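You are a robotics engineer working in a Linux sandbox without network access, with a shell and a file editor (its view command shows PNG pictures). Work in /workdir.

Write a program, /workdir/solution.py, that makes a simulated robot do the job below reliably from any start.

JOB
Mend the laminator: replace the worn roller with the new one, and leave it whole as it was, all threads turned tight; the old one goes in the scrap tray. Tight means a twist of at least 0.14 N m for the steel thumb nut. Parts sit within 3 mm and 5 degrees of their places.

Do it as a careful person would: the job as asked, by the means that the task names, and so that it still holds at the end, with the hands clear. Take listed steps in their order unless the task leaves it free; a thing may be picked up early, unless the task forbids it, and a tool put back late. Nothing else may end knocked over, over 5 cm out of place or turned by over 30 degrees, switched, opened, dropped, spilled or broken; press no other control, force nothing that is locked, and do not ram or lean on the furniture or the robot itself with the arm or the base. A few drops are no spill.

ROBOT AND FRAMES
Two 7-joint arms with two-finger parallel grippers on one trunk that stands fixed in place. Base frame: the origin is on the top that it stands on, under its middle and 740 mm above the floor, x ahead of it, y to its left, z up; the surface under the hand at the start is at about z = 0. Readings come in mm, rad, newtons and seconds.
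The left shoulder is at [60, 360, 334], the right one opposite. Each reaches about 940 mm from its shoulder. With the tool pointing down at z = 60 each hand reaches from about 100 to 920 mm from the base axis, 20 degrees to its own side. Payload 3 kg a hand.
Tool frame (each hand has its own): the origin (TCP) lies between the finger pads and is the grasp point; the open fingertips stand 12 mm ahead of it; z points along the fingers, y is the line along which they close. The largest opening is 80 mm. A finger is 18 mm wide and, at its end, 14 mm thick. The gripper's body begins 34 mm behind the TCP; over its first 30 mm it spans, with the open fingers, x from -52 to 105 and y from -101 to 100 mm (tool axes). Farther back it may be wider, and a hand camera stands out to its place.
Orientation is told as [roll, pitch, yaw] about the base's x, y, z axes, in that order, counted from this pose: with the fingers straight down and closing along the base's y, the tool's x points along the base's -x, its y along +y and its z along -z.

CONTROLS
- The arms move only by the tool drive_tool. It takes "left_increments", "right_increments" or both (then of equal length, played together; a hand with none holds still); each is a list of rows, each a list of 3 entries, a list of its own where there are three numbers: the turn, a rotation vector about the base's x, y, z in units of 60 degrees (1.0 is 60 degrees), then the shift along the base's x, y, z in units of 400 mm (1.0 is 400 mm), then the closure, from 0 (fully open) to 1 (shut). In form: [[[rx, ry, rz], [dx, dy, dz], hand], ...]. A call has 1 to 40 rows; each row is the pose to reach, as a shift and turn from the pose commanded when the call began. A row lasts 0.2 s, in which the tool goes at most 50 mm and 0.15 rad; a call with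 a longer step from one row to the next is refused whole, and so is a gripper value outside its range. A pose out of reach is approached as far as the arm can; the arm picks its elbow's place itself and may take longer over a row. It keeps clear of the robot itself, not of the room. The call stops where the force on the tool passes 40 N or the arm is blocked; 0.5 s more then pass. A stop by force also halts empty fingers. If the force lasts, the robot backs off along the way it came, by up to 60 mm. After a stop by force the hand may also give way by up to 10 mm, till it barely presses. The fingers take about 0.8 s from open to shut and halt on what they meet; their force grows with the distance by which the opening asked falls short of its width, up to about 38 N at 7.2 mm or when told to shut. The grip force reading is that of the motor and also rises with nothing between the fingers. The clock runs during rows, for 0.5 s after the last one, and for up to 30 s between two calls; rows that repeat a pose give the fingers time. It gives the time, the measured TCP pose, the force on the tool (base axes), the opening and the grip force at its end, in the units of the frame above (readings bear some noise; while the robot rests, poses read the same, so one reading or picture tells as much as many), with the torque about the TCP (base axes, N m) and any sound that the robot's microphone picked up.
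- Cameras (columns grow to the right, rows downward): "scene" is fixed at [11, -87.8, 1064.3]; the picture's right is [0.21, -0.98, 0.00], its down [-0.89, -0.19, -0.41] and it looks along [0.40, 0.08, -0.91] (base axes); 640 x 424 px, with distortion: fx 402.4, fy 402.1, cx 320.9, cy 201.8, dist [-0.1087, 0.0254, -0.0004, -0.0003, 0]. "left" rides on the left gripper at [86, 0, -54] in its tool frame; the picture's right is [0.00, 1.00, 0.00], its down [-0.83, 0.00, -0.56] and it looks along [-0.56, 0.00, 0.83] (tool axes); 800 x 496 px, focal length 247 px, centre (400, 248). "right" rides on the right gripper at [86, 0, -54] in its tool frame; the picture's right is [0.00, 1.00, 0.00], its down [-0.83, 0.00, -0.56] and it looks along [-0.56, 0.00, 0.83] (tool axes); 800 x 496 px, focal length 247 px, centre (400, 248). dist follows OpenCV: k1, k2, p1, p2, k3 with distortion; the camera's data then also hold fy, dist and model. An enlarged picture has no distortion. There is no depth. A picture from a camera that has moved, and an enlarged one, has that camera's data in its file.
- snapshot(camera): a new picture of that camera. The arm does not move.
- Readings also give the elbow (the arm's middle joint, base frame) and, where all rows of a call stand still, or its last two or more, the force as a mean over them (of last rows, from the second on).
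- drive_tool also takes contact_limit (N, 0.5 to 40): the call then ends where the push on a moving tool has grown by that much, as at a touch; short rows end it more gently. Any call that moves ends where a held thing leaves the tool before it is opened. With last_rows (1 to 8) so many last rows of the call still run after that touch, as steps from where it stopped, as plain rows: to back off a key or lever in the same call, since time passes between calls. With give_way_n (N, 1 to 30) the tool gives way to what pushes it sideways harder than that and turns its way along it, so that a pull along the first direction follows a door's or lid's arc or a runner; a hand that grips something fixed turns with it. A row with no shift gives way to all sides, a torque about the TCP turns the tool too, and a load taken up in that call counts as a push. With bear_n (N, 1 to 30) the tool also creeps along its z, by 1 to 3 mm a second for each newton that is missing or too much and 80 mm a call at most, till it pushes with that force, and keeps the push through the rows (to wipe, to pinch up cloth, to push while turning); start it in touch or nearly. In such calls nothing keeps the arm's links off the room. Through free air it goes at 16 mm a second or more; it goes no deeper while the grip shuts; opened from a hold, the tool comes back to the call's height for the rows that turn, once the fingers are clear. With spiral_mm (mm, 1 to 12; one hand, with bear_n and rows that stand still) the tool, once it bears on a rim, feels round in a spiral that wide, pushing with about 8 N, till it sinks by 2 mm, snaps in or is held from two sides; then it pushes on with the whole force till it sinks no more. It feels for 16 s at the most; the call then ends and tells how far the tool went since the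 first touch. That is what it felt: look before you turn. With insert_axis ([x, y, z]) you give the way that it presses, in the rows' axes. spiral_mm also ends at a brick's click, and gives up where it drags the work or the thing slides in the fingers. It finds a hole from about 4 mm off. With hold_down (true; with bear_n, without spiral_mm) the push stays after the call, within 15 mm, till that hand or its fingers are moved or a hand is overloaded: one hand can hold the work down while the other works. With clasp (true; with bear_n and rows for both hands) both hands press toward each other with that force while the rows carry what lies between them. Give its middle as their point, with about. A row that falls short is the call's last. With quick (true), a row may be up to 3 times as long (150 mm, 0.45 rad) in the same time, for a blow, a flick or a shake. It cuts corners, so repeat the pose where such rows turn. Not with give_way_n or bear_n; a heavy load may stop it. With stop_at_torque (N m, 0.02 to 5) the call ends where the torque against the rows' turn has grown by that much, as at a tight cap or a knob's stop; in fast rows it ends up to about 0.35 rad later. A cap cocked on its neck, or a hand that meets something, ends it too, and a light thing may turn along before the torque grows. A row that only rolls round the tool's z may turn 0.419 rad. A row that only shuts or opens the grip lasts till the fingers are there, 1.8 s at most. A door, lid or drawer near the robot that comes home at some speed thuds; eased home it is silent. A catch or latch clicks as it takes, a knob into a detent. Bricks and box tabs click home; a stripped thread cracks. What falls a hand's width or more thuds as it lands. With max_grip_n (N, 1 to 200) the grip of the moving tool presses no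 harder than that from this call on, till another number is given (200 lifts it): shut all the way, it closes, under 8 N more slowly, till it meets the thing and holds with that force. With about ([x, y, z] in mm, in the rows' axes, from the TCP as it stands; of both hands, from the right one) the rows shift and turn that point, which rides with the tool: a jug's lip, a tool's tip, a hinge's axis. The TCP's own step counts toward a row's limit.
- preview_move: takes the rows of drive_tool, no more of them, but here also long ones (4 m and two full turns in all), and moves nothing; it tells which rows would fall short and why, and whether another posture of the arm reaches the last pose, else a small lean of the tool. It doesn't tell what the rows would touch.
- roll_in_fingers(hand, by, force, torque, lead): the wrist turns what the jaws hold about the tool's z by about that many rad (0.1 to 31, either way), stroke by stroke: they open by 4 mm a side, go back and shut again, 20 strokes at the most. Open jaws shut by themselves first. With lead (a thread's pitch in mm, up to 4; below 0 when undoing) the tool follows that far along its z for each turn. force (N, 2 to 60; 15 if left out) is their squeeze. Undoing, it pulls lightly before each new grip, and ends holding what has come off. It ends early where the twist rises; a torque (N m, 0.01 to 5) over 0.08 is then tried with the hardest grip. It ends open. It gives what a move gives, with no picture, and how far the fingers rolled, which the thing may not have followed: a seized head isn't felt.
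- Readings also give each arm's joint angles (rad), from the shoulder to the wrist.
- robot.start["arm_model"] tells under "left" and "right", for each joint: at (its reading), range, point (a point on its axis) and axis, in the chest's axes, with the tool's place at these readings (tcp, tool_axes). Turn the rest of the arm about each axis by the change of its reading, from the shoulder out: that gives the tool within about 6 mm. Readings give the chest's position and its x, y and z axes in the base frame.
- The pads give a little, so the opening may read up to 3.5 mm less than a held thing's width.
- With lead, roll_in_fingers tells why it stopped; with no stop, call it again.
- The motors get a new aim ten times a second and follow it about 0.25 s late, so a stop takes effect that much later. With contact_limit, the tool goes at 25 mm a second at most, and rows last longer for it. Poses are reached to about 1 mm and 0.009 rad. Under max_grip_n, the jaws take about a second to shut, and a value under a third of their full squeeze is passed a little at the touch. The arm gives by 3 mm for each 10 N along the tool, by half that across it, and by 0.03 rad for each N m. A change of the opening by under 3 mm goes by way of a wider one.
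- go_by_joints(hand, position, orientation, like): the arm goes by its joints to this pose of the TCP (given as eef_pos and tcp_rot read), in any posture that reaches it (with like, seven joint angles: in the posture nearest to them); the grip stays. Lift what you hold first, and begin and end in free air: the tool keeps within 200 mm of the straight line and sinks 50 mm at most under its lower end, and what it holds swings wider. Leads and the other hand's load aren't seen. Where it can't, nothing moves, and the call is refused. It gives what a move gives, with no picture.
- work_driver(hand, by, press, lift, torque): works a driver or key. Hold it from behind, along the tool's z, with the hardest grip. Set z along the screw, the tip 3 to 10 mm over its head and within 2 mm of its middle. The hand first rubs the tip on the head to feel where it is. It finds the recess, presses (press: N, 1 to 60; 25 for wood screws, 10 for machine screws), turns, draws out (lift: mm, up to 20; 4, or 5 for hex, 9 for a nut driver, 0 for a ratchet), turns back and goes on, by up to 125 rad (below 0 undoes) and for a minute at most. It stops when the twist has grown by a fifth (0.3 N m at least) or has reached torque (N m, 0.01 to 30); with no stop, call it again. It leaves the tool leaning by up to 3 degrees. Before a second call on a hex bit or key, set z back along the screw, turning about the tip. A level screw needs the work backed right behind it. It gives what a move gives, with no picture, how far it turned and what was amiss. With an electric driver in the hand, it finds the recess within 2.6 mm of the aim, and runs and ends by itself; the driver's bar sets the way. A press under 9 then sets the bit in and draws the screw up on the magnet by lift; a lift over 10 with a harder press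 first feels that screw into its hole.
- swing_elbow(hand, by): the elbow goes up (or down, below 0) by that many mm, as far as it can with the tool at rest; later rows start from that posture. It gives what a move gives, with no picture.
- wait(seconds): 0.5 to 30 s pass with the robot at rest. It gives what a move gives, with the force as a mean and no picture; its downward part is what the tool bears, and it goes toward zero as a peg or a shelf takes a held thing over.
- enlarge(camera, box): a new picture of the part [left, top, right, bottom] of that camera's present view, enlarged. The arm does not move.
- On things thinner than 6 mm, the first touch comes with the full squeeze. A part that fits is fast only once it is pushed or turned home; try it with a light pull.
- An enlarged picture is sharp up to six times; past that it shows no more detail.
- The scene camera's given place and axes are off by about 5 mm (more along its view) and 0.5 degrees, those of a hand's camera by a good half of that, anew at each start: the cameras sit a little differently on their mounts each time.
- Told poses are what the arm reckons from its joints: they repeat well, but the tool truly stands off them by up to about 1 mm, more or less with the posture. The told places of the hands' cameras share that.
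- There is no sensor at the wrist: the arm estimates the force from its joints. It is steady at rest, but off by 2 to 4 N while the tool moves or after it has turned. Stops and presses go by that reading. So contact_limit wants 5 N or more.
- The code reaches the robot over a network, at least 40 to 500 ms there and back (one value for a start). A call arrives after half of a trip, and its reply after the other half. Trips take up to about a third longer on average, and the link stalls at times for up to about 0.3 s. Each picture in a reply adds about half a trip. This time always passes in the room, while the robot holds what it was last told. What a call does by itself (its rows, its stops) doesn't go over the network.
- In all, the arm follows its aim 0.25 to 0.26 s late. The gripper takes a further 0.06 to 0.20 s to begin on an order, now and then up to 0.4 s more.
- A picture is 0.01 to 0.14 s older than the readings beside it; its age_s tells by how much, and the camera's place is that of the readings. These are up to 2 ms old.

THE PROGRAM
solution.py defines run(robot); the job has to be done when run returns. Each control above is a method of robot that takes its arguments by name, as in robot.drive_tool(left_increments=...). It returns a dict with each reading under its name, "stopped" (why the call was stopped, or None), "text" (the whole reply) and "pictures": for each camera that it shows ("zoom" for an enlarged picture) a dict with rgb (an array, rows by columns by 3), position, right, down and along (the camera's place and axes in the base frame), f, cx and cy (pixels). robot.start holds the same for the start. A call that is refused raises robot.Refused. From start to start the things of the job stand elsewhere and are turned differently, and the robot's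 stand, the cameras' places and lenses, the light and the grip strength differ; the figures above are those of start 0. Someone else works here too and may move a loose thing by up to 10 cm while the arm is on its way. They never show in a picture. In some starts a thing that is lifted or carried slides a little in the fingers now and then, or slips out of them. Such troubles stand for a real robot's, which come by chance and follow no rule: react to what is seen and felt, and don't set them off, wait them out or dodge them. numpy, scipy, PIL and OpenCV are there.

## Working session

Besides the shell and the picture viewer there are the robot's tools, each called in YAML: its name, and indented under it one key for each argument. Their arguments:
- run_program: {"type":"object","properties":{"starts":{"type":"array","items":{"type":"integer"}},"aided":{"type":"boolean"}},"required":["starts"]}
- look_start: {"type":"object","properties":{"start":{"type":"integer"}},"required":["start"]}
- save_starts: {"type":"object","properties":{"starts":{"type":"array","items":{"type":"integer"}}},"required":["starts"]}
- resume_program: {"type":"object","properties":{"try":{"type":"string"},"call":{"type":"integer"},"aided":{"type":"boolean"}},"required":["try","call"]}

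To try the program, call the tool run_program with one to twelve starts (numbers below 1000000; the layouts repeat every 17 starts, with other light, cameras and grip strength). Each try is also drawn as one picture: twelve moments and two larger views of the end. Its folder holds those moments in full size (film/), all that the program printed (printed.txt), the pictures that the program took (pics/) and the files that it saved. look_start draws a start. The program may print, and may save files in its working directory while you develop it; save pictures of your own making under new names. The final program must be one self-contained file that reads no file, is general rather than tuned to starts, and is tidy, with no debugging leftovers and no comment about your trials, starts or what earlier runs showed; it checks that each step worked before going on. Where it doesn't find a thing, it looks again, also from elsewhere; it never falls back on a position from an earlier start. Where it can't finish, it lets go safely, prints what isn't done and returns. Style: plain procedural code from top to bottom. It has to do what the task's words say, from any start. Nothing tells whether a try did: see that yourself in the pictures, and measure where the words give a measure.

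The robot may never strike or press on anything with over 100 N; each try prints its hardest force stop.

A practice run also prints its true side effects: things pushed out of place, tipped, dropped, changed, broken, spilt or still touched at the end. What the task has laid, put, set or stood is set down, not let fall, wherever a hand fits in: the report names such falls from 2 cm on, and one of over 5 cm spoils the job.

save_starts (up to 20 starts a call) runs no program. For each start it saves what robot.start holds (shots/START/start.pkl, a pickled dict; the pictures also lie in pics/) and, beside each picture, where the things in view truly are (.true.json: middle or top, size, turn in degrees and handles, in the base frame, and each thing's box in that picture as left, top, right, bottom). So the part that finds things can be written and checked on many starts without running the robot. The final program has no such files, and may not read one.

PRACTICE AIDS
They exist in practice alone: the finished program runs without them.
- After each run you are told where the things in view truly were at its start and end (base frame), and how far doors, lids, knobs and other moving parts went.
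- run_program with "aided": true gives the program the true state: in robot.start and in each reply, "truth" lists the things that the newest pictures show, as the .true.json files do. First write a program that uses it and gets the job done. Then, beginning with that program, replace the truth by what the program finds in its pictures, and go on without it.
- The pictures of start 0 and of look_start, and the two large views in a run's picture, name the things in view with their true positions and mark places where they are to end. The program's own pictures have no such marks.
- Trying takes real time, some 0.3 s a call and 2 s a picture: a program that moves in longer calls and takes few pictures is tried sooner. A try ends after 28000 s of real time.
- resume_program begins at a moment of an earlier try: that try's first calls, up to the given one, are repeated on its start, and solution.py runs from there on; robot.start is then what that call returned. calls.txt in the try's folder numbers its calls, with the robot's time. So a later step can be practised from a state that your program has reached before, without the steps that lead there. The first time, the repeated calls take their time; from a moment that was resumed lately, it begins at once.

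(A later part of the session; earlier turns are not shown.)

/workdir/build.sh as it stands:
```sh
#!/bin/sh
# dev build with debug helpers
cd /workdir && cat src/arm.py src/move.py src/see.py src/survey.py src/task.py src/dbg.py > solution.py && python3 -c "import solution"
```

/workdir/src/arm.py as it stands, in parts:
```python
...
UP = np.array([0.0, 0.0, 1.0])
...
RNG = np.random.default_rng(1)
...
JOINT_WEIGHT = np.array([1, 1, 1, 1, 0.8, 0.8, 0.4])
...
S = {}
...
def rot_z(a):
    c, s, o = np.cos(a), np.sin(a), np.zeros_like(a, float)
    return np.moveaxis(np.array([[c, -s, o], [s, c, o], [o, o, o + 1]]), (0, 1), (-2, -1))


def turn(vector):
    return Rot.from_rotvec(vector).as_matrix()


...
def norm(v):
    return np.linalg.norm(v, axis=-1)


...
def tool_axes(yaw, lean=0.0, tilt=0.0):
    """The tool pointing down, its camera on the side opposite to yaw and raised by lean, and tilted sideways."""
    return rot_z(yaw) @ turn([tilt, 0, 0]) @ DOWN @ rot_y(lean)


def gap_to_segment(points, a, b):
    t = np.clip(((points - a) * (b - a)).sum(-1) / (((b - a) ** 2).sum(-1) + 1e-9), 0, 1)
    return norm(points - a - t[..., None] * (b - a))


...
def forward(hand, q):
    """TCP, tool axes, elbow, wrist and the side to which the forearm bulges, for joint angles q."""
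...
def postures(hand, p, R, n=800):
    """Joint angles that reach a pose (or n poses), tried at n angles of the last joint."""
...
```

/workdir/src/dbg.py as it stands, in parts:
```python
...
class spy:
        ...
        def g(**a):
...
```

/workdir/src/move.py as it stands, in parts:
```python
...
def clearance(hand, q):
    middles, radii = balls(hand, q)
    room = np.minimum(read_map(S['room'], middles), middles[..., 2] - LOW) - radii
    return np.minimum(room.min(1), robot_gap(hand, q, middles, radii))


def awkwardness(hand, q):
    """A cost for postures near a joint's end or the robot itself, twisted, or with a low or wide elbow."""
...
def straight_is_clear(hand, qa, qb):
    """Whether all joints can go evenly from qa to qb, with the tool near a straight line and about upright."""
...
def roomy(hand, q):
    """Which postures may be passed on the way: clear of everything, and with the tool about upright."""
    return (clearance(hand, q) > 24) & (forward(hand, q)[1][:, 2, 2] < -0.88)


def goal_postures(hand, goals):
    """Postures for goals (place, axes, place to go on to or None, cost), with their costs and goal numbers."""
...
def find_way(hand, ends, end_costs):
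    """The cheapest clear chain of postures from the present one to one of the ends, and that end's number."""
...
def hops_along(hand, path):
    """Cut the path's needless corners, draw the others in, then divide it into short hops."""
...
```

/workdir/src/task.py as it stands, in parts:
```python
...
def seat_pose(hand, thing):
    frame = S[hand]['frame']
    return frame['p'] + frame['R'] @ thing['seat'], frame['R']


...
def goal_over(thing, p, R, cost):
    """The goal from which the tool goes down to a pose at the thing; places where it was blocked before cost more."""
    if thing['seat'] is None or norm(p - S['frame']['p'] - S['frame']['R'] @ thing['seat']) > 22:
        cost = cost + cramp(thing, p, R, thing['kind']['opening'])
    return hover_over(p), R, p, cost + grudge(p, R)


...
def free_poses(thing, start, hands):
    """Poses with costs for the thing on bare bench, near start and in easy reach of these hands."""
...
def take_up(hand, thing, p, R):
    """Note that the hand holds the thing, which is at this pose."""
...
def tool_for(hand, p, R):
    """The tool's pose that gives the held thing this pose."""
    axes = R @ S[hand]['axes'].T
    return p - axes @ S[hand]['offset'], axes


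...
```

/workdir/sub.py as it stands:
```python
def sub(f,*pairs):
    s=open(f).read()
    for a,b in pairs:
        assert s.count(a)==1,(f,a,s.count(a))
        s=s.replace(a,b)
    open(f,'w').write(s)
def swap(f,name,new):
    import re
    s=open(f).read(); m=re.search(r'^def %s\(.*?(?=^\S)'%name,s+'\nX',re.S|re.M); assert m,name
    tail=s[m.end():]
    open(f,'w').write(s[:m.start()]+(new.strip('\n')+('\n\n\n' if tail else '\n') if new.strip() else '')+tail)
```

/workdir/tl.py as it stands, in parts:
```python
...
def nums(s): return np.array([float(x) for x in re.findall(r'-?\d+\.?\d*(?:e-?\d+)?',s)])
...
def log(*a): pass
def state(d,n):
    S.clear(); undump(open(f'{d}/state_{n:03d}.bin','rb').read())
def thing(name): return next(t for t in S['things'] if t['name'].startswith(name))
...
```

run_program:
  starts: [112,113,114,115,116,117,118,119,120,121,122,123]

```text
start 112: the program ran to its end; ended at 1413 s after 363 calls; force stops 0; side effects: none; picture: runs/033_start112/film.png
truly, at the start (base frame, mm): roller middle [295.0, -401.0, 19.0], turned -83.0 degrees; pressure bar middle [319.0, -130.0, 101.0], turned -90.0 degrees; steel thumb nut middle [319.0, -32.0, 117.0], turned -90.0 degrees; steel thumb nut middle [319.0, -228.0, 117.0], turned -90.0 degrees; worn roller middle [319.0, -130.0, 75.0], turned -90.0 degrees; leaflet middle [588.0, -259.0, 133.0], turned -78.0 degrees; scrap tray middle [403.0, 151.0, 18.0], turned -90.0 degrees
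truly, at the end (base frame, mm): roller middle [319.0, -131.0, 75.0], turned 90.0 degrees; pressure bar middle [318.0, -130.0, 101.0], turned -90.0 degrees; steel thumb nut middle [319.0, -32.0, 117.0], turned 43.0 degrees; steel thumb nut middle [319.0, -228.0, 117.0], turned -135.0 degrees; worn roller middle [406.0, 133.0, 23.0], turned -90.0 degrees; scrap top [404.0, 151.0, 4.0], turned -90.0 degrees
Done.

start 113: the program ran to its end; ended at 1803 s after 412 calls; force stops 1, the hardest at 40 N; side effects: none; picture: runs/033_start113/film.png
truly, at the start (base frame, mm): roller middle [197.0, -73.0, 19.0], turned 106.0 degrees; pressure bar middle [319.0, -130.0, 101.0], turned -90.0 degrees; steel thumb nut middle [319.0, -32.0, 117.0], turned -90.0 degrees; steel thumb nut middle [319.0, -228.0, 117.0], turned -90.0 degrees; worn roller middle [319.0, -130.0, 75.0], turned -90.0 degrees; scrap top [250.0, 155.0, 4.0], turned -54.0 degrees; leaflet middle [620.0, -61.0, 133.0], turned -97.0 degrees
truly, at the end (base frame, mm): roller middle [319.0, -130.0, 75.0], turned -90.0 degrees; pressure bar middle [318.0, -129.0, 101.0], turned -90.0 degrees; steel thumb nut middle [319.0, -32.0, 117.0], turned 84.0 degrees; steel thumb nut middle [319.0, -228.0, 117.0], turned -132.0 degrees; worn roller middle [260.0, 141.0, 23.0], turned -53.0 degrees; scrap top [250.0, 156.0, 4.0], turned -54.0 degrees
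Trying again: the left hand fell short: stopped in row 2 (left hand): the force on the tool changed by as much as was asked; the commanded pose now lies on the row's line, as far along as the tool got
Trying again: the left hand fell short: stopped in row 2 (left hand): the force on the tool changed by as much as was asked; the commanded pose now lies on the row's line, as far along as the tool got
Trying again: the first nut is not between the fingers
Done.

start 114: the program ran to its end; ended at 1481 s after 436 calls; force stops 0; side effects: none; picture: runs/033_start114/film.png
truly, at the start (base frame, mm): roller middle [212.0, -525.0, 19.0], turned 18.0 degrees; pressure bar middle [319.0, -230.0, 101.0], turned -90.0 degrees; steel thumb nut middle [319.0, -132.0, 117.0], turned -90.0 degrees; steel thumb nut middle [319.0, -328.0, 117.0], turned -90.0 degrees; worn roller middle [319.0, -230.0, 75.0], turned -90.0 degrees; scrap top [213.0, -13.0, 4.0], turned -124.0 degrees; leaflet middle [602.0, -276.0, 133.0], turned -73.0 degrees
truly, at the end (base frame, mm): roller middle [319.0, -230.0, 75.0], turned 90.0 degrees; pressure bar middle [319.0, -229.0, 101.0], turned -90.0 degrees; steel thumb nut middle [319.0, -132.0, 117.0], turned -166.0 degrees; steel thumb nut middle [319.0, -328.0, 117.0], turned 44.0 degrees; worn roller middle [222.0, 1.0, 23.0], turned -124.0 degrees; scrap top [213.0, -14.0, 4.0], turned -124.0 degrees
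Trying again: the worn roller was not brought down
Trying again: the fingers did not get down round the new roller
Trying again: the left hand fell short: None
Done.

start 115: the program ran to its end; ended at 2844 s after 537 calls; force stops 0; side effects: none; picture: runs/033_start115/film.png
truly, at the start (base frame, mm): roller middle [382.0, -363.0, 19.0], turned -20.0 degrees; pressure bar middle [319.0, -130.0, 101.0], turned -90.0 degrees; steel thumb nut middle [319.0, -32.0, 117.0], turned -90.0 degrees; steel thumb nut middle [319.0, -228.0, 117.0], turned -90.0 degrees; worn roller middle [319.0, -130.0, 75.0], turned -90.0 degrees; scrap top [219.0, 150.0, 4.0], turned -91.0 degrees; leaflet middle [537.0, -66.0, 133.0], turned -75.0 degrees
truly, at the end (base frame, mm): roller middle [319.0, -129.0, 75.0], turned 90.0 degrees; pressure bar middle [319.0, -130.0, 101.0], turned -89.0 degrees; steel thumb nut middle [319.0, -32.0, 117.0], turned 104.0 degrees; steel thumb nut middle [319.0, -228.0, 117.0], turned 75.0 degrees; worn roller middle [219.0, 156.0, 23.0], turned -91.0 degrees; scrap top [219.0, 151.0, 4.0], turned -91.0 degrees
Trying again: the left arm found no clear way
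While clearing the hands: the left arm found no clear way
While clearing the hands: the left arm found no clear way
While clearing the hands: the left arm found no clear way
Trying again: the left arm found no clear way
While clearing the hands: the left arm found no clear way
While clearing the hands: the left arm found no clear way
While clearing the hands: the left arm found no clear way
Trying again: the left arm found no clear way
While clearing the hands: the left arm found no clear way
While clearing the hands: the left arm found no clear way
While clearing the hands: the left arm found no clear way
Trying again: the left hand fell short: stopped in row 2 (left hand): the force on the tool changed by as much as was asked; the commanded pose now lies on the row's line, as far along as the tool got
Trying again: the left hand fell short: stopped in row 2 (left hand): the force on the tool changed by as much as was asked; the commanded pose now lies on the row's line, as far along as the tool got
Trying again: the left arm found no clear way
While clearing the hands: the left arm found no clear way
While clearing the hands: the left arm found no clear way
While clearing the hands: the left arm found no clear way
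Trying again: the left arm found no clear way
While clearing the hands: the left arm found no clear way
While clearing the hands: the left arm found no clear way
While clearing the hands: the left arm found no clear way
Trying again: the left arm found no clear way
Done.

start 116: the program ran to its end; ended at 1381 s after 366 calls; force stops 1, the hardest at 40 N; side effects: none; picture: runs/033_start116/film.png
truly, at the start (base frame, mm): roller middle [298.0, -491.0, 19.0], turned 135.0 degrees; pressure bar middle [319.0, -130.0, 101.0], turned -90.0 degrees; steel thumb nut middle [319.0, -32.0, 117.0], turned -90.0 degrees; steel thumb nut middle [319.0, -228.0, 117.0], turned -90.0 degrees; worn roller middle [319.0, -130.0, 75.0], turned -90.0 degrees; scrap top [184.0, 143.0, 4.0], turned -105.0 degrees; leaflet middle [536.0, -130.0, 133.0], turned -75.0 degrees
truly, at the end (base frame, mm): roller middle [319.0, -131.0, 75.0], turned 90.0 degrees; pressure bar middle [319.0, -129.0, 101.0], turned -91.0 degrees; steel thumb nut middle [319.0, -32.0, 117.0], turned -76.0 degrees; steel thumb nut middle [319.0, -228.0, 117.0], turned -62.0 degrees; worn roller middle [189.0, 159.0, 23.0], turned -105.0 degrees; scrap top [184.0, 143.0, 4.0], turned -105.0 degrees
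Trying again: the left arm found no clear way
While clearing the hands: the left arm found no clear way
While clearing the hands: the left arm found no clear way
While clearing the hands: the left arm found no clear way
Trying again: the left arm found no clear way
While clearing the hands: the left arm found no clear way
While clearing the hands: the left arm found no clear way
While clearing the hands: the left arm found no clear way
Done.

start 117: the program ran to its end; ended at 1441 s after 390 calls; force stops 0; side effects: none; picture: runs/033_start117/film.png
truly, at the start (base frame, mm): roller middle [341.0, -396.0, 19.0], turned -58.0 degrees; pressure bar middle [319.0, -30.0, 101.0], turned -90.0 degrees; steel thumb nut middle [319.0, 68.0, 117.0], turned -90.0 degrees; steel thumb nut middle [319.0, -128.0, 117.0], turned -90.0 degrees; worn roller middle [319.0, -30.0, 75.0], turned -90.0 degrees; scrap top [268.0, 237.0, 4.0], turned -73.0 degrees; leaflet middle [551.0, 10.0, 133.0], turned -105.0 degrees; scrap tray middle [268.0, 237.0, 18.0], turned -73.0 degrees
truly, at the end (base frame, mm): roller middle [319.0, -30.0, 75.0], turned -90.0 degrees; pressure bar middle [318.0, -31.0, 101.0], turned -90.0 degrees; steel thumb nut middle [319.0, 68.0, 117.0], turned 10.0 degrees; steel thumb nut middle [319.0, -128.0, 117.0], turned -106.0 degrees; worn roller middle [271.0, 220.0, 23.0], turned -74.0 degrees; scrap top [268.0, 237.0, 4.0], turned -73.0 degrees
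Trying again: the right arm found no clear way
While clearing the hands: the right arm found no clear way
While clearing the hands: the right arm found no clear way
While clearing the hands: the right arm found no clear way
Done.

start 118: the program ran to its end; ended at 1290 s after 356 calls; force stops 0; side effects: none; picture: runs/033_start118/film.png
truly, at the start (base frame, mm): roller middle [340.0, -419.0, 19.0], turned -50.0 degrees; pressure bar middle [319.0, -130.0, 101.0], turned -90.0 degrees; steel thumb nut middle [319.0, -32.0, 117.0], turned -90.0 degrees; steel thumb nut middle [319.0, -228.0, 117.0], turned -90.0 degrees; worn roller middle [319.0, -130.0, 75.0], turned -90.0 degrees; scrap top [175.0, 128.0, 4.0], turned -75.0 degrees; leaflet middle [623.0, -182.0, 133.0], turned -94.0 degrees
truly, at the end (base frame, mm): roller middle [319.0, -130.0, 75.0], turned -90.0 degrees; pressure bar middle [318.0, -131.0, 101.0], turned -90.0 degrees; steel thumb nut middle [319.0, -32.0, 117.0], turned -178.0 degrees; steel thumb nut middle [319.0, -228.0, 117.0], turned -76.0 degrees; worn roller middle [175.0, 142.0, 23.0], turned -75.0 degrees; scrap top [175.0, 128.0, 4.0], turned -75.0 degrees
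Trying again: the second nut is not between the fingers
Done.

start 119: the program ran to its end; ended at 1169 s after 312 calls; force stops 0; side effects: none; picture: runs/033_start119/film.png
truly, at the start (base frame, mm): roller middle [291.0, -353.0, 19.0], turned -47.0 degrees; pressure bar middle [319.0, -80.0, 101.0], turned -90.0 degrees; steel thumb nut middle [319.0, 18.0, 117.0], turned -90.0 degrees; steel thumb nut middle [319.0, -178.0, 117.0], turned -90.0 degrees; worn roller middle [319.0, -80.0, 75.0], turned -90.0 degrees; scrap top [226.0, 176.0, 4.0], turned -113.0 degrees; leaflet middle [637.0, -111.0, 133.0], turned -98.0 degrees
truly, at the end (base frame, mm): roller middle [319.0, -80.0, 75.0], turned 90.0 degrees; pressure bar middle [318.0, -79.0, 101.0], turned -90.0 degrees; steel thumb nut middle [319.0, 18.0, 117.0], turned 104.0 degrees; steel thumb nut middle [319.0, -178.0, 117.0], turned -76.0 degrees; worn roller middle [218.0, 161.0, 23.0], turned -113.0 degrees; scrap top [226.0, 176.0, 4.0], turned -113.0 degrees
Done.

start 120: the program ran to its end; ended at 1476 s after 451 calls; force stops 0; side effects: none; picture: runs/033_start120/film.png
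truly, at the start (base frame, mm): roller middle [152.0, 13.0, 19.0], turned 87.0 degrees; pressure bar middle [319.0, 70.0, 101.0], turned -90.0 degrees; steel thumb nut middle [319.0, 168.0, 117.0], turned -90.0 degrees; steel thumb nut middle [319.0, -28.0, 117.0], turned -90.0 degrees; worn roller middle [319.0, 70.0, 75.0], turned -90.0 degrees; scrap top [233.0, 291.0, 4.0], turned -119.0 degrees; leaflet middle [608.0, 91.0, 133.0], turned -107.0 degrees
truly, at the end (base frame, mm): roller middle [319.0, 69.0, 75.0], turned 90.0 degrees; pressure bar middle [320.0, 69.0, 101.0], turned -90.0 degrees; steel thumb nut middle [319.0, 168.0, 117.0], turned 44.0 degrees; steel thumb nut middle [319.0, -28.0, 117.0], turned 180.0 degrees; worn roller middle [255.0, 303.0, 23.0], turned 48.0 degrees; scrap top [233.0, 291.0, 4.0], turned -119.0 degrees
Trying again: the new roller does not go into its seat
While clearing the hands: the new roller was not brought down
Trying again: the new roller does not go into its seat
While clearing the hands: the new roller was not brought down
While clearing the hands: the new roller was not brought down
While clearing the hands: the new roller was not brought down
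Done.

start 121: the program ran to its end; ended at 1296 s after 464 calls; force stops 0; side effects: none; picture: runs/033_start121/film.png
truly, at the start (base frame, mm): roller middle [162.0, -67.0, 19.0], turned 85.0 degrees; pressure bar middle [319.0, -30.0, 101.0], turned -90.0 degrees; steel thumb nut middle [319.0, 68.0, 117.0], turned -90.0 degrees; steel thumb nut middle [319.0, -128.0, 117.0], turned -90.0 degrees; worn roller middle [319.0, -30.0, 75.0], turned -90.0 degrees; scrap top [249.0, 176.0, 4.0], turned 16.0 degrees; leaflet middle [549.0, 42.0, 133.0], turned -90.0 degrees
truly, at the end (base frame, mm): roller middle [162.0, -67.0, 19.0], turned 85.0 degrees; pressure bar middle [617.0, -376.0, 7.0], turned -60.0 degrees; steel thumb nut middle [432.0, -288.0, 9.0], turned -166.0 degrees; steel thumb nut middle [515.0, -423.0, 9.0], turned 159.0 degrees; worn roller middle [624.0, -545.0, 19.0], turned -30.0 degrees; scrap top [249.0, 176.0, 4.0], turned 16.0 degrees
Trying again: the left hand fell short: stopped in row 2 (left hand): the force on the tool changed by as much as was asked; the commanded pose now lies on the row's line, as far along as the tool got
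Trying again: the tray is not where it was
Trying again: the tray is not where it was
Trying again: the tray is not where it was
Trying again: the right arm found no clear way
Trying again: the tray is not where it was
Trying again: the tray is not where it was
Trying again: the tray is not where it was
While clearing the hands: the worn roller was not brought down
Trying again: the tray is not where it was
Trying again: the tray is not where it was
Stopped: the worn roller could not be brought to the tray. Not done: worn roller to the tray, new roller to the seat, bar to the seat, first nut to the seat, second nut to the seat, worn roller to the tray.

start 122: the program ran to its end; ended at 1256 s after 324 calls; force stops 0; side effects: none; picture: runs/033_start122/film.png
truly, at the start (base frame, mm): roller middle [305.0, -397.0, 19.0], turned 162.0 degrees; pressure bar middle [319.0, -130.0, 101.0], turned -90.0 degrees; steel thumb nut middle [319.0, -32.0, 117.0], turned -90.0 degrees; steel thumb nut middle [319.0, -228.0, 117.0], turned -90.0 degrees; worn roller middle [319.0, -130.0, 75.0], turned -90.0 degrees; scrap top [198.0, 149.0, 4.0], turned -56.0 degrees; leaflet middle [607.0, -126.0, 133.0], turned -108.0 degrees
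truly, at the end (base frame, mm): roller middle [319.0, -131.0, 75.0], turned -90.0 degrees; pressure bar middle [319.0, -130.0, 101.0], turned -89.0 degrees; steel thumb nut middle [319.0, -32.0, 117.0], turned 105.0 degrees; steel thumb nut middle [319.0, -228.0, 117.0], turned -32.0 degrees; worn roller middle [207.0, 136.0, 23.0], turned -56.0 degrees; scrap top [198.0, 149.0, 4.0], turned -56.0 degrees
Done.

start 123: the program ran to its end; ended at 2750 s after 348 calls; force stops 1, the hardest at 40 N; side effects: none; picture: runs/033_start123/film.png
truly, at the start (base frame, mm): roller middle [113.0, -184.0, 19.0], turned -59.0 degrees; pressure bar middle [269.0, -180.0, 101.0], turned -90.0 degrees; steel thumb nut middle [269.0, -82.0, 117.0], turned -90.0 degrees; steel thumb nut middle [269.0, -278.0, 117.0], turned -90.0 degrees; worn roller middle [269.0, -180.0, 75.0], turned -90.0 degrees; scrap top [159.0, 122.0, 4.0], turned -91.0 degrees; leaflet middle [479.0, -152.0, 133.0], turned -76.0 degrees
truly, at the end (base frame, mm): roller middle [113.0, -184.0, 19.0], turned -59.0 degrees; pressure bar middle [269.0, -180.0, 101.0], turned -90.0 degrees; steel thumb nut middle [456.0, 192.0, 9.0], turned -75.0 degrees; steel thumb nut middle [269.0, -278.0, 124.0], turned 34.0 degrees; worn roller middle [269.0, -180.0, 75.0], turned -90.0 degrees; scrap top [159.0, 122.0, 4.0], turned -91.0 degrees
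Trying again: the left arm found no clear way
While clearing the hands: the left arm found no clear way
While clearing the hands: the left arm found no clear way
While clearing the hands: the left arm found no clear way
Trying again: the left arm found no clear way
While clearing the hands: the left arm found no clear way
While clearing the hands: the left arm found no clear way
While clearing the hands: the left arm found no clear way
Trying again: the left arm found no clear way
While clearing the hands: the left arm found no clear way
While clearing the hands: the left arm found no clear way
While clearing the hands: the left arm found no clear way
Trying again: the left arm found no clear way
While clearing the hands: the left arm found no clear way
While clearing the hands: the left arm found no clear way
While clearing the hands: the left arm found no clear way
Trying again: the left arm found no clear way
While clearing the hands: the left arm found no clear way
While clearing the hands: the left arm found no clear way
While clearing the hands: the left arm found no clear way
Trying again: the left arm found no clear way
While clearing the hands: the left arm found no clear way
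While clearing the hands: the left arm found no clear way
While clearing the hands: the left arm found no clear way
Trying again: the left arm found no clear way
While clearing the hands: the left arm found no clear way
While clearing the hands: the left arm found no clear way
While clearing the hands: the left arm found no clear way
Trying again: the left arm found no clear way
While clearing the hands: the left arm found no clear way
While clearing the hands: the left arm found no clear way
While clearing the hands: the left arm found no clear way
Trying again: the left arm found no clear way
While clearing the hands: the left arm found no clear way
While clearing the hands: the left arm found no clear way
While clearing the hands: the left arm found no clear way
Stopped: the second nut could not be brought to the bench. Not done: second nut to the bench, bar to the bench, worn roller to the tray, new roller to the seat, bar to the seat, first nut to the seat, second nut to the seat, worn roller to the tray.
```

```bash
cd /workdir; for s in 123 116 117; do echo == $s; grep -n -m1 -B9 -A3 "TROUBLE" runs/033_start$s/log.txt | cut -c1-230; done
```

```text
== 123
139-glide left [ 268.99 -277.34  129.33] -> [ 268.7 -278.1  129.9] F [ 3.6 -5.5 10. ] w 47.7 [ 1.22  0.62  0.04  1.72 -0.03  0.81  1.99] {} None [] 519.9
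140-roll left [ 268.9 -277.3  130.8] 44.5 -11.345 None 590.1
141-pic 110 left w None
142-on stud support 0.97 [-0.53  0.01  7.73] [-0.09  0.04 14.3 ] |T 
143-glide left [ 268.99 -277.34  130.73] -> [ 268.9 -277.3  130.8] F [-0.2 -2.   4.4] w 47.7 [ 0.87  0.67  0.43  1.71 -0.36  0.85 -0.08] {} None [] 592.2
144-roll left [ 268.6 -277.6  136.7] 29.4 -8.587 it has come off its thread and is still held 648.3
145-glide left None -> [ 268.6 -277.6  136.5] F [ 4.36 -6.14  7.19] w 29.4 [ 1.23  0.61  0.03  1.72 -0.01  0.82  1.99] {'max_grip_n': 200} None [] 649.3
146-glide left [ 268.6 -277.6  144.5] -> [ 268.4 -277.3  144.7] F [-1.4  0.1 -0.3] w 29.4 [ 1.23  0.59  0.03  1.72 -0.01  0.83  1.99] {'contact_limit': 15} None [] 650.5
147-glide left [ 268.6 -277.6  174. ] -> [ 268.5 -277.9  174. ] F [-2.7  1.5  0.6] w 29.4 [ 1.23  0.55  0.03  1.71 -0.01  0.89  1.99] {} None [] 652.0
148:TROUBLE the left arm found no clear way 
149-glide left [ 268.5 -278.    12. ] -> [ 268.5 -278.1  131.5] F [ 0.7 -0.1  0.1] w 29.4 [ 1.23  0.61  0.03  1.72 -0.01  0.81  1.99] {'contact_limit': 8} stopped in row 6 (left hand): the force on the tool changed by as much as w
150-glide left None -> [ 268.5 -278.2  131.5] F [ 0.7  -0.39 -0.1 ] w 48.3 [ 1.23  0.61  0.03  1.72 -0.01  0.81  1.99] {} None [] 711.8
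151-glide left [ 268.5 -278.2  174. ] -> [ 268.6 -278.5  174.1] F [ 0.9 -1.  -1.7] w 48.3 [ 1.22  0.55  0.03  1.71 -0.01  0.89  1.99] {} None [] 713.1
== 116
159-hop left [458.04 219.48 432.34] [ 0.42 -0.17 -0.08  1.95  0.    1.76 -0.02] dq 0.05 None 576.7
160-hop left [464.74  93.88 343.13] [ 0.59 -0.04 -0.01  2.04 -0.01  1.4  -0.16] dq 0.10 None 578.0
161-hop left [416.52 -25.49 254.71] [ 0.77  0.09  0.06  2.14 -0.03  1.05 -0.31] dq 0.01 None 579.3
162-hop left [ 319.18 -120.03  174.  ] [ 0.95  0.22  0.13  2.23 -0.04  0.69 -0.46] dq 0.03 None 580.6
163-glide left [ 319.18 -120.03  174.  ] -> [ 319.1 -119.9  173.3] F [-1.6  2.  -2.3] w 48.1 [ 0.92  0.22  0.15  2.23 -0.05  0.69 -0.46] {} None [] 581.9
164-glide left [ 319.18 -120.03  108.4 ] -> [ 319.2 -119.   109. ] F [-0.3 -0.3  1.3] w 48.1 [ 0.93  0.36  0.14  2.24 -0.1   0.56 -0.42] {'contact_limit': 12} None [] 585.1
165-glide left None -> [ 319.1 -119.   109. ] F [-0.13 -0.33  1.66] w 25.8 [ 0.93  0.36  0.14  2.24 -0.1   0.56 -0.42] {'max_grip_n': 200} None [] 586.3
166-glide left [ 319.1 -119.   117. ] -> [ 319.2 -119.6  116.7] F [ 0.4  0.3 -4.2] w 25.8 [ 0.93  0.34  0.14  2.24 -0.1   0.57 -0.42] {'contact_limit': 15} None [] 587.3
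167-glide left [ 319.1 -119.   174. ] -> [ 319.1 -119.3  174.1] F [ 0.2  0.9 -3.9] w 25.8 [ 0.91  0.22  0.17  2.23 -0.07  0.7  -0.45] {} None [] 590.2
168:TROUBLE the left arm found no clear way 
169-glide left [ 319.2 -119.3   12. ] -> [ 318.8 -119.7  109.2] F [ 0.7  0.1 -2.4] w 25.8 [ 0.92  0.36  0.15  2.23 -0.11  0.56 -0.41] {'contact_limit': 8} stopped in row 8 (left hand): the force on the tool changed by as much as w
170-glide left None -> [ 318.9 -119.8  109.3] F [ 0.52 -0.21 -0.73] w 47.6 [ 0.92  0.36  0.15  2.23 -0.11  0.56 -0.41] {} None [] 645.5
171-glide left [ 318.9 -119.8  174. ] -> [ 319.3 -120.   173.8] F [-0.2 -0.3  0. ] w 47.6 [ 0.89  0.23  0.18  2.23 -0.07  0.7  -0.44] {} None [] 647.1
== 117
85-glide right [320.06  67.48 127.35] -> [320.3  67.  127.5] F [-2.7  2.2  0.4] w 47.8 [-0.13  0.51  1.11  2.35 -0.75  0.69 -3.53] {} None [] 178.3
86-roll right [319.   67.7 130.9] 44.9 -15.708 None 251.6
87-pic 67 right w None
88-on stud support 0.94 [-1.13  0.47  7.66] [-1.06  0.22 14.4 ] |T 
89-glide right [320.06  67.48 130.66] -> [319.9  67.3 130.6] F [-1.3  1.7 -0.2] w 47.8 [-0.18  0.56  1.16  2.35 -0.81  0.73 -3.5 ] {} None [] 253.6
90-roll right [318.8  67.5 136.1] 28.9 -6.283 it has come off its thread and is still held 284.1
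91-glide right None -> [318.8  67.5 135.9] F [-1.05  1.21 -0.88] w 28.7 [-0.21  0.56  1.19  2.35 -0.81  0.75 -3.49] {'max_grip_n': 200} None [] 285.0
92-glide right [318.8  67.5 143.9] -> [318.6  67.1 144.1] F [-0.4  1.1 -2.1] w 28.7 [-0.23  0.55  1.23  2.35 -0.79  0.76 -3.51] {'contact_limit': 15} None [] 286.1
93-glide right [318.8  67.5 174. ] -> [318.9  67.7 174.2] F [-0.4 -0.3 -1.7] w 28.7 [-0.36  0.59  1.38  2.33 -0.81  0.87 -3.49] {} None [] 287.5
94:TROUBLE the right arm found no clear way 
95-glide right [318.7  67.7  12. ] -> [319.   67.6 131.2] F [-0.9 -0.9  2.1] w 28.7 [-0.23  0.64  1.23  2.33 -0.91  0.8  -3.44] {'contact_limit': 8} stopped in row 6 (right hand): the force on the tool changed by as much as was as
96-glide right None -> [319.   67.6 131.1] F [-0.62 -0.72  1.77] w 47.7 [-0.23  0.64  1.23  2.33 -0.91  0.8  -3.44] {} None [] 349.2
97-glide right [319.   67.6 174. ] -> [319.4  68.2 174. ] F [-0.7 -2.1 -0.8] w 47.7 [-0.35  0.59  1.38  2.33 -0.81  0.87 -3.49] {} None [] 350.5
```

```bash
cd /workdir; grep -n "BRING\|STEP\|TROUBLE\|LEAF" runs/033_start116/log.txt | cut -c1-160| head -30; grep -n "LEAF" runs/033_start1*/log.txt | cut -c1-140; cat > t48.py <<'E'
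from tl import *
import tl
d=sys.argv[1]; n=int(sys.argv[2]); state(d,n); t=thing(sys.argv[3]); h=sys.argv[4]; q=nums(sys.argv[5])
S['blocked']=[]
arm=S[h]; p,R=forward(h,q)[:2]; arm.update(q=q,p=p,R=R,closure=1)
sp,sR=seat_pose(h,t)
take_up(h,t,p-7*UP,sR)
poses=free_poses(t,p,{h}); print(len(poses),[(a.round(),round(c,1)) for a,b,c in poses[:5]])
turns=t['kind']['turns']
goals=[goal_over(t,*tool_for(h,pp,RR@rot_z(2*np.pi*k/turns)),c) for pp,RR,c in poses for k in range(turns)]
ends,costs,numbers=goal_postures(h,goals); print(len(ends),costs.min(initial=99))
print('clear now',clearance(h,q[None]))
t0=time.time(); path,end=find_way(h,ends,costs); print(len(path),end,time.time()-t0)
E
```

```text
19:LEAFLET [ 441.89 -153.46    0.  ] 14.650420938931953 0.9960861056751468
65:LEAFLET [ 441.12 -154.62    0.  ] 14.716977148012115 0.9921875
66:BRING 51 first nut bench
71:STEP first nut bench [0.25 0.33] [0. 0.] left
107:BRING 84 second nut bench
113:STEP second nut bench [0.11  inf] [0. 0.] left
151:BRING 119 bar bench
158:STEP bar bench [0.31 4.1 ] [0. 0.] left
168:TROUBLE the left arm found no clear way 
176:BRING 138 bar bench
187:STEP bar bench [3.3  4.13] [0. 0.] left
202:TROUBLE the left arm found no clear way 
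210:BRING 159 bar bench
221:STEP bar bench [6.26 3.75] [0. 0.] right
251:BRING 185 worn roller tray
259:STEP worn roller tray [0.54 2.61] [10.51  1.78] right
287:BRING 209 new roller seat
298:STEP new roller seat [  inf 13.55] [0.54 2.61] right
336:BRING 245 bar seat
346:STEP bar seat [ inf 0.52] [0.31 4.1 ] right
375:BRING 272 first nut seat
383:STEP first nut seat [1.1  0.64] [0.25 0.33] right
430:BRING 316 second nut seat
437:STEP second nut seat [0.51 4.53] [0.11  inf] left
486:BRING 362 worn roller tray
runs/033_start112/log.txt:23:LEAFLET [ 493.52 -277.83    0.  ] 12.372207813177955 0.997229916897507
runs/033_start112/log.txt:73:LEAFLET [ 493.2  -281.37    0.  ] 12.350710100603377 0.9946666666666667
runs/033_start113/log.txt:19:LEAFLET [524.44 -54.32   0.  ] -6.139940580158814 0.9913793103448276
runs/033_start113/log.txt:67:LEAFLET [524.5  -51.91   0.  ] -6.312463003197234 0.9872611464968153
runs/033_start114/log.txt:22:LEAFLET [ 511.06 -305.28    0.  ] 17.22519343909585 0.8722741433021807
runs/033_start114/log.txt:70:LEAFLET [ 509.47 -305.32   -0.  ] 17.34630542072178 0.9943977591036415
runs/033_start115/log.txt:23:LEAFLET [440.93 -91.16   0.  ] 15.378355208871612 0.9960707269155207
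runs/033_start115/log.txt:73:LEAFLET [441.59 -91.54   0.  ] 15.437219530944159 0.9960629921259843
runs/033_start116/log.txt:19:LEAFLET [ 441.89 -153.46    0.  ] 14.650420938931953 0.9960861056751468
runs/033_start116/log.txt:65:LEAFLET [ 441.12 -154.62    0.  ] 14.716977148012115 0.9921875
runs/033_start117/log.txt:19:LEAFLET [452.48  31.97  -0.  ] -15.370104957062699 0.9755102040816327
runs/033_start117/log.txt:67:LEAFLET [457.61  32.54   0.  ] -15.507716908312098 0.9956989247311828
runs/033_start118/log.txt:19:LEAFLET [ 524.48 -172.86    0.  ] -3.1838115680528243 0.9922779922779923
runs/033_start118/log.txt:66:LEAFLET [ 524.67 -175.89    0.  ] -3.4143304890940422 1.0
runs/033_start119/log.txt:19:LEAFLET [ 537.87 -102.95    0.  ] -8.174167599459508 0.9959839357429718
runs/033_start119/log.txt:68:LEAFLET [540.24 -99.98   0.  ] -7.751053074765108 0.9879032258064516
runs/033_start120/log.txt:19:LEAFLET [514.51 123.86   0.  ] -17.447265841273648 0.9441747572815534
runs/033_start120/log.txt:68:LEAFLET [519.01 124.69   0.  ] -17.83609376874863 0.9948717948717949
runs/033_start121/log.txt:19:LEAFLET [449.3   39.65   0.  ] -1.1697082134546188 0.8961303462321792
runs/033_start121/log.txt:67:LEAFLET [449.76  44.     0.  ] -0.6893200914042277 0.9918367346938776
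runs/033_start122/log.txt:19:LEAFLET [ 510.15 -100.58    0.  ] -18.06907234160556 0.9938650306748467
runs/033_start122/log.txt:67:LEAFLET [512.96 -97.76  -0.  ] -18.269323921841213 0.989010989010989
runs/033_start123/log.txt:19:LEAFLET [ 383.32 -173.35    0.01] 14.08098618638971 0.9013282732447818
runs/033_start123/log.txt:67:LEAFLET [ 383.15 -174.84    0.  ] 14.115997339303956 0.9848197343453511
```

```bash
cd /workdir; python3 t48.py runs/033_start116 119 bar left "0.91  0.22  0.17  2.23 -0.07  0.7  -0.45"; grep BRING runs/033_start123/log.txt | head -3; grep BRING runs/033_start117/log.txt | head -2
```

```text
52 [(array([440., 336.,   7.]), np.float64(0.0)), (array([ 192., -152.,    7.]), np.float64(0.2)), (array([512., 336.,   7.]), np.float64(0.2)), (array([448., 344.,   7.]), np.float64(0.2)), (array([552., 328.,   7.]), np.float64(0.3))]
1990 0.7781865526089773
clear now [32.21]
0 None 3.4961297512054443
BRING 53 first nut bench
BRING 93 second nut bench
BRING 124 second nut bench
BRING 53 first nut bench
BRING 81 first nut bench
```

```bash
cd /workdir; diff old/src_029/move.py src/move.py; cat >> t48.py <<'E'
calls=[]
orig=tl.straight_is_clear
def sic(hand,qa,qb):
    r=orig(hand,qa,qb); calls.append((np.allclose(qa,S[hand]['q']),(np.abs(ends-qa).max(1).min()<1e-9) or (np.abs(ends-qb).max(1).min()<1e-9),r,qa,qb)); return r
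tl.straight_is_clear=sic
find_way(h,ends,costs)
import collections; print(collections.Counter((c[0],bool(c[1]),bool(c[2])) for c in calls))
for c in calls[:400:40]:
    qq=np.linspace(c[3],c[4],30); p,R=forward(h,qq)[:2]; g=clearance(h,qq); print(c[:3],p[0].round(),p[-1].round(),'gap',g[0].round(),g.min().round(),g[-1].round(),'R',R[:,2,2].max().round(2),'dev',gap_to_segment(p,p[0],p[-1]).max().round())
E
python3 t48.py runs/033_start116 119 bar left "0.91  0.22  0.17  2.23 -0.07  0.7  -0.45"
```

```text
23a24,29
> def stand(hand, q):
>     """Rods (two ends and a radius) that cover an arm's column and shoulder, with the margin that the robot keeps."""
>     shoulder, axle = S[hand]['shoulder'], 65 * rot_z(q[:, 0] * S[hand]['signs'][0])[:, None, :, 1]
>     return [(shoulder * [1, 1, 0], shoulder - 100 * UP, 97), (shoulder - axle, shoulder + axle, 66)]
> 
> 
27,28d32
<     own, far = S[hand]['shoulder'], S[other]['shoulder']
<     axle = 65 * rot_z(q[:, 0] * S[hand]['signs'][0])[:, None, :, 1]
30,31c34,35
<     rods = [(own * [1, 1, 0], own, 80), (own - axle, own + axle, 62), (far * [1, 1, 0], far, 90), (far, theirs[0, 0], 80),
<             (far * [1, 1, 0], far * [1, 1, 0] + 110 * UP, 110), (0 * UP, np.array([-20, 0, 1000.0]), 30)]
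---
>     rods = stand(hand, q) + stand(other, S[other]['q'][None])
>     rods += [(S[other]['shoulder'], theirs[0, 0], 80), (0 * UP, np.array([-20, 0, 1000.0]), 30)]
50c54
<             + (np.maximum(0, 50 - robot_gap(hand, q, middles, radii)) / 25) ** 2 + 0.3 * q[:, 2] ** 2 + 0.1 * q[:, 4] ** 2
---
>             + (np.maximum(0, 50 - robot_gap(hand, q, middles, radii)) / 25) ** 2 + 0.3 * q[:, 2] ** 2 + 0.4 * q[:, 4] ** 2
63a68,72
> def roomy(hand, q):
>     """Which postures may be passed on the way: clear of everything, and with the tool about upright."""
>     return (clearance(hand, q) > 24) & (forward(hand, q)[1][:, 2, 2] < -0.88)
> 
> 
95c104,105
<     nodes = np.r_[S[hand]['q'][None], ends, q]
---
>     ways_out = S[hand]['q'] + RNG.uniform(0, 0.3, (1000, 1)) * (q[RNG.integers(len(q), size=1000)] - S[hand]['q']) if len(q) else q
>     nodes = np.r_[S[hand]['q'][None], ends, q, ways_out[roomy(hand, ways_out)][:150]]
97c107
<     near = cKDTree(nodes[len(ends):] * JOINT_WEIGHT).query(nodes * JOINT_WEIGHT, min(24, len(q) + 1))[1] + len(ends)
---
>     near = cKDTree(nodes[len(ends):] * JOINT_WEIGHT).query(nodes * JOINT_WEIGHT, min(24, len(nodes) - len(ends)))[1] + len(ends)
124,125c134,135
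<     """Cut the path's needless corners, then divide it into short hops."""
<     hops = [S[hand]['q']]
---
>     """Cut the path's needless corners, draw the others in, then divide it into short hops."""
>     corners = [S[hand]['q']]
127,131c137,147
<         k = next((k for k in range(len(path) - 1, 0, -1) if straight_is_clear(hand, hops[-1], path[k])), 0)
<         n = 1 + int(np.abs((path[k] - hops[-1]) * JOINT_WEIGHT).max() / 0.55)
<         hops.extend(np.linspace(hops[-1], path[k], n + 1)[1:])
<         path = path[k + 1:]
<     return hops[1:]
---
>         k = next((k for k in range(len(path) - 1, 0, -1) if straight_is_clear(hand, corners[-1], path[k])), 0)
>         corners, path = corners + [path[k]], path[k + 1:]
>     for share in (0.8, 0.5, 0.5, 0.25, 0.25):
>         for k in range(1, len(corners) - 1):
>             a, b = corners[k - 1], corners[k + 1]
>             line = np.linspace(a, b, 21)
>             q = corners[k] + share * (line[norm((line - corners[k]) * JOINT_WEIGHT).argmin()] - corners[k])
>             if roomy(hand, q[None])[0] and straight_is_clear(hand, a, q) and straight_is_clear(hand, q, b):
>                 corners[k] = q
>     return [q for a, b in zip(corners, corners[1:])
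>             for q in np.linspace(a, b, 2 + int(np.abs((b - a) * JOINT_WEIGHT).max() / 0.55))[1:]]
52 [(array([440., 336.,   7.]), np.float64(0.0)), (array([ 192., -152.,    7.]), np.float64(0.2)), (array([512., 336.,   7.]), np.float64(0.2)), (array([448., 344.,   7.]), np.float64(0.2)), (array([552., 328.,   7.]), np.float64(0.3))]
1990 0.7781865526089773
clear now [32.21]
0 None 3.685180187225342
Counter({(False, True, False): 445, (True, True, False): 95, (False, False, True): 74, (False, False, False): 60, (False, True, True): 49, (True, False, True): 14})
(True, np.True_, np.False_) [ 318. -120.  175.] [592. 304.  86.] gap 32.0 -50.0 31.0 R -1.0 dev 64.0
(False, np.False_, np.True_) [ 328. -109.  172.] [333. -99. 184.] gap 29.0 29.0 38.0 R -1.0 dev 0.0
(False, np.False_, np.True_) [ 315. -115.  188.] [ 317. -119.  179.] gap 42.0 35.0 35.0 R -1.0 dev 0.0
(False, np.False_, np.False_) [ 321. -113.  191.] [577. 223. 176.] gap 45.0 -33.0 48.0 R -1.0 dev 43.0
(False, np.False_, np.True_) [ 322. -122.  182.] [405. -99. 221.] gap 38.0 38.0 73.0 R -0.97 dev 2.0
(False, np.True_, np.False_) [592. 304.  86.] [385. -56. 160.] gap 31.0 -47.0 29.0 R -1.0 dev 43.0
(False, np.True_, np.False_) [552. 328.  86.] [385. -56. 160.] gap 31.0 -35.0 29.0 R -1.0 dev 46.0
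(False, np.True_, np.False_) [552. 328.  86.] [387. -55. 164.] gap 31.0 -33.0 29.0 R -1.0 dev 44.0
(False, np.False_, np.False_) [389. -70. 176.] [577. 223. 176.] gap 39.0 -33.0 48.0 R -1.0 dev 28.0
(False, np.True_, np.False_) [512. 336.  86.] [389. -33. 195.] gap 31.0 -32.0 48.0 R -1.0 dev 44.0
```

```bash
cd /workdir; cat > e8.py <<'E'
from sub import *
swap('src/move.py','find_way','''def way_points(hand, ends):
    """Random roomy postures round the present one and the ends, some of them close to the present one."""
    here, n = S[hand]['q'], 30000
    places = np.r_[S[hand]['p'][None], forward(hand, ends)[0]]
    p = RNG.uniform(places.min(0) - [130, 160, 0], places.max(0) + [160, 160, 90], (n, 3))
    q = postures(hand, p, turn(RNG.normal(0, 0.14, (n, 3))) @ tool_axes(RNG.uniform(-np.pi, np.pi, n)), n)
    q = q[(q[:, 3] < 2.85) & roomy(hand, q)]
    q = np.r_[here[None], q[awkwardness(hand, q) < 9]]
    close = here + RNG.uniform(0, 0.3, (1000, 1)) * (q[RNG.integers(len(q), size=1000)] - here)
    return q, close[roomy(hand, close)][:100]


def nearest_links(nodes, among, count):
    """Pairs of numbers that join each node to its nearest ones among some of them."""
    near = cKDTree(nodes[among] * JOINT_WEIGHT).query(nodes * JOINT_WEIGHT, np.arange(min(count, len(among))) + 1)[1]
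    return np.c_[np.repeat(np.arange(len(nodes)), near.shape[1]), among[near.ravel()]]


def find_way(hand, ends, end_costs):
    """The cheapest clear chain of postures from the present one to one of the ends, and that end's number."""
    spread, close = way_points(hand, ends)
    nodes = np.r_[spread, close, ends]
    first_end, numbers = len(nodes) - len(ends), np.arange(len(nodes))
    links = np.r_[nearest_links(nodes, numbers[:len(spread)], 24), nearest_links(nodes[:first_end], numbers[:first_end], 8),
                  np.c_[np.zeros(len(nodes) - len(spread), int), numbers[len(spread):]]]
    a, b = np.unique(np.sort(links, 1), axis=0).T
    toll, places = 1 + 0.2 * np.minimum(awkwardness(hand, nodes), 9), forward(hand, nodes)[0]
    length = 0.1 + norm((nodes[a] - nodes[b]) * JOINT_WEIGHT) * (toll[a] + toll[b]) / 2 + norm(places[a] - places[b]) / 300
    usable, tried = np.ones(len(a), bool), set()
    for count in range(800):
        if count in (40, 80, 120):
            share, gaps = {40: 0.5, 80: 0.75, 120: 0.25}[count], np.minimum(clearance(hand, nodes), 22) - 2
            between = nodes[a[usable]] * (1 - share) + nodes[b[usable]] * share
            usable[usable] = clearance(hand, between) > np.minimum(gaps[a], gaps[b])[usable]
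        graph = csr_matrix((length[usable], (a[usable], b[usable])), (len(nodes),) * 2)
        far, before = dijkstra(graph, directed=False, indices=0, return_predecessors=True)
        total = 0.5 * far[first_end:] + end_costs
        if not np.isfinite(total.min()):
            break
        path = [first_end + total.argmin()]
        while path[0]:
            path.insert(0, before[path[0]])
        clear = True
        for i, j in {(min(pair), max(pair)) for pair in zip(path, path[1:])} - tried:
            tried.add((i, j))
            if not straight_is_clear(hand, nodes[i], nodes[j]):
                usable[(a == i) & (b == j)] = clear = False
        if clear:
            log('WAY', hand, len(spread), len(close), len(ends), len(a), count)  # DEBUG
            return list(nodes[path[1:]]), path[-1] - first_end
    log('NOWAY', hand, len(spread), len(close), len(ends), len(a), count)  # DEBUG
    return [], None
''')
E
python3 e8.py && ./build.sh; cat > t48.py <<'E'
from tl import *
import tl
tl.log=lambda *a: print(*a,end=' ')
def case(d,n,name,h,q):
    state('runs/'+d,n); t=thing(name); q=nums(q)
    S['blocked']=[]
    arm=S[h]; p,R=forward(h,q)[:2]; arm.update(q=q,p=p,R=R,closure=1)
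    sp,sR=seat_pose(h,t)
    take_up(h,t,p-7*UP,sR)
    poses=free_poses(t,p,{h})
    turns=t['kind']['turns']
    goals=[goal_over(t,*tool_for(h,pp,RR@rot_z(2*np.pi*k/turns)),c) for pp,RR,c in poses for k in range(turns)]
    ends,costs,numbers=goal_postures(h,goals); print(d,len(ends),costs.min(initial=99),'clear now',clearance(h,q[None]))
    for i in range(3):
        t0=time.time(); path,end=find_way(h,ends,costs); hops=hops_along(h,path) if path else []
        P=np.array([p]+[forward(h,x)[0] for x in hops]); print(len(path),len(hops),'%.1fs'%(time.time()-t0),'len',norm(np.diff(P,axis=0)).sum().round(),'top',P[:,2].max().round(),P[-1].round())
case('033_start116',119,'bar','left',"0.91  0.22  0.17  2.23 -0.07  0.7  -0.45")
case('033_start123',93,'second','left',"1.23  0.55  0.03  1.71 -0.01  0.89  1.99")
case('033_start117',53,'first','right',"-0.36  0.59  1.38  2.33 -0.81  0.87 -3.49")
E
python3 t48.py
```

```text
033_start116 1990 0.7781865526089773 clear now [32.21]
WAY left 563 100 1990 61106 49 2 4 3.1s len 510.0 top 198.0 [440. 336.  86.]
WAY left 540 100 1990 60675 40 2 4 3.5s len 565.0 top 257.0 [440. 336.  86.]
WAY left 538 100 1990 60586 40 2 3 3.3s len 497.0 top 175.0 [440. 336.  86.]
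033_start123 2706 1.0505949395196006 clear now [25.66]
WAY left 447 100 2706 77389 45 4 6 3.5s len 736.0 top 236.0 [576. 224.  87.]
WAY left 482 100 2706 77937 41 4 5 3.6s len 779.0 top 255.0 [576. 224.  87.]
WAY left 489 100 2706 77987 85 4 5 5.6s len 753.0 top 248.0 [576. 224.  87.]
033_start117 2992 1.8755766951535007 clear now [30.76]
WAY right 687 100 2992 87927 41 6 6 4.2s len 532.0 top 231.0 [ 504. -328.   88.]
WAY right 707 100 2992 88177 41 5 6 4.1s len 648.0 top 219.0 [ 504. -328.   88.]
WAY right 733 100 2992 88647 80 5 6 6.1s len 626.0 top 241.0 [ 504. -328.   88.]
```

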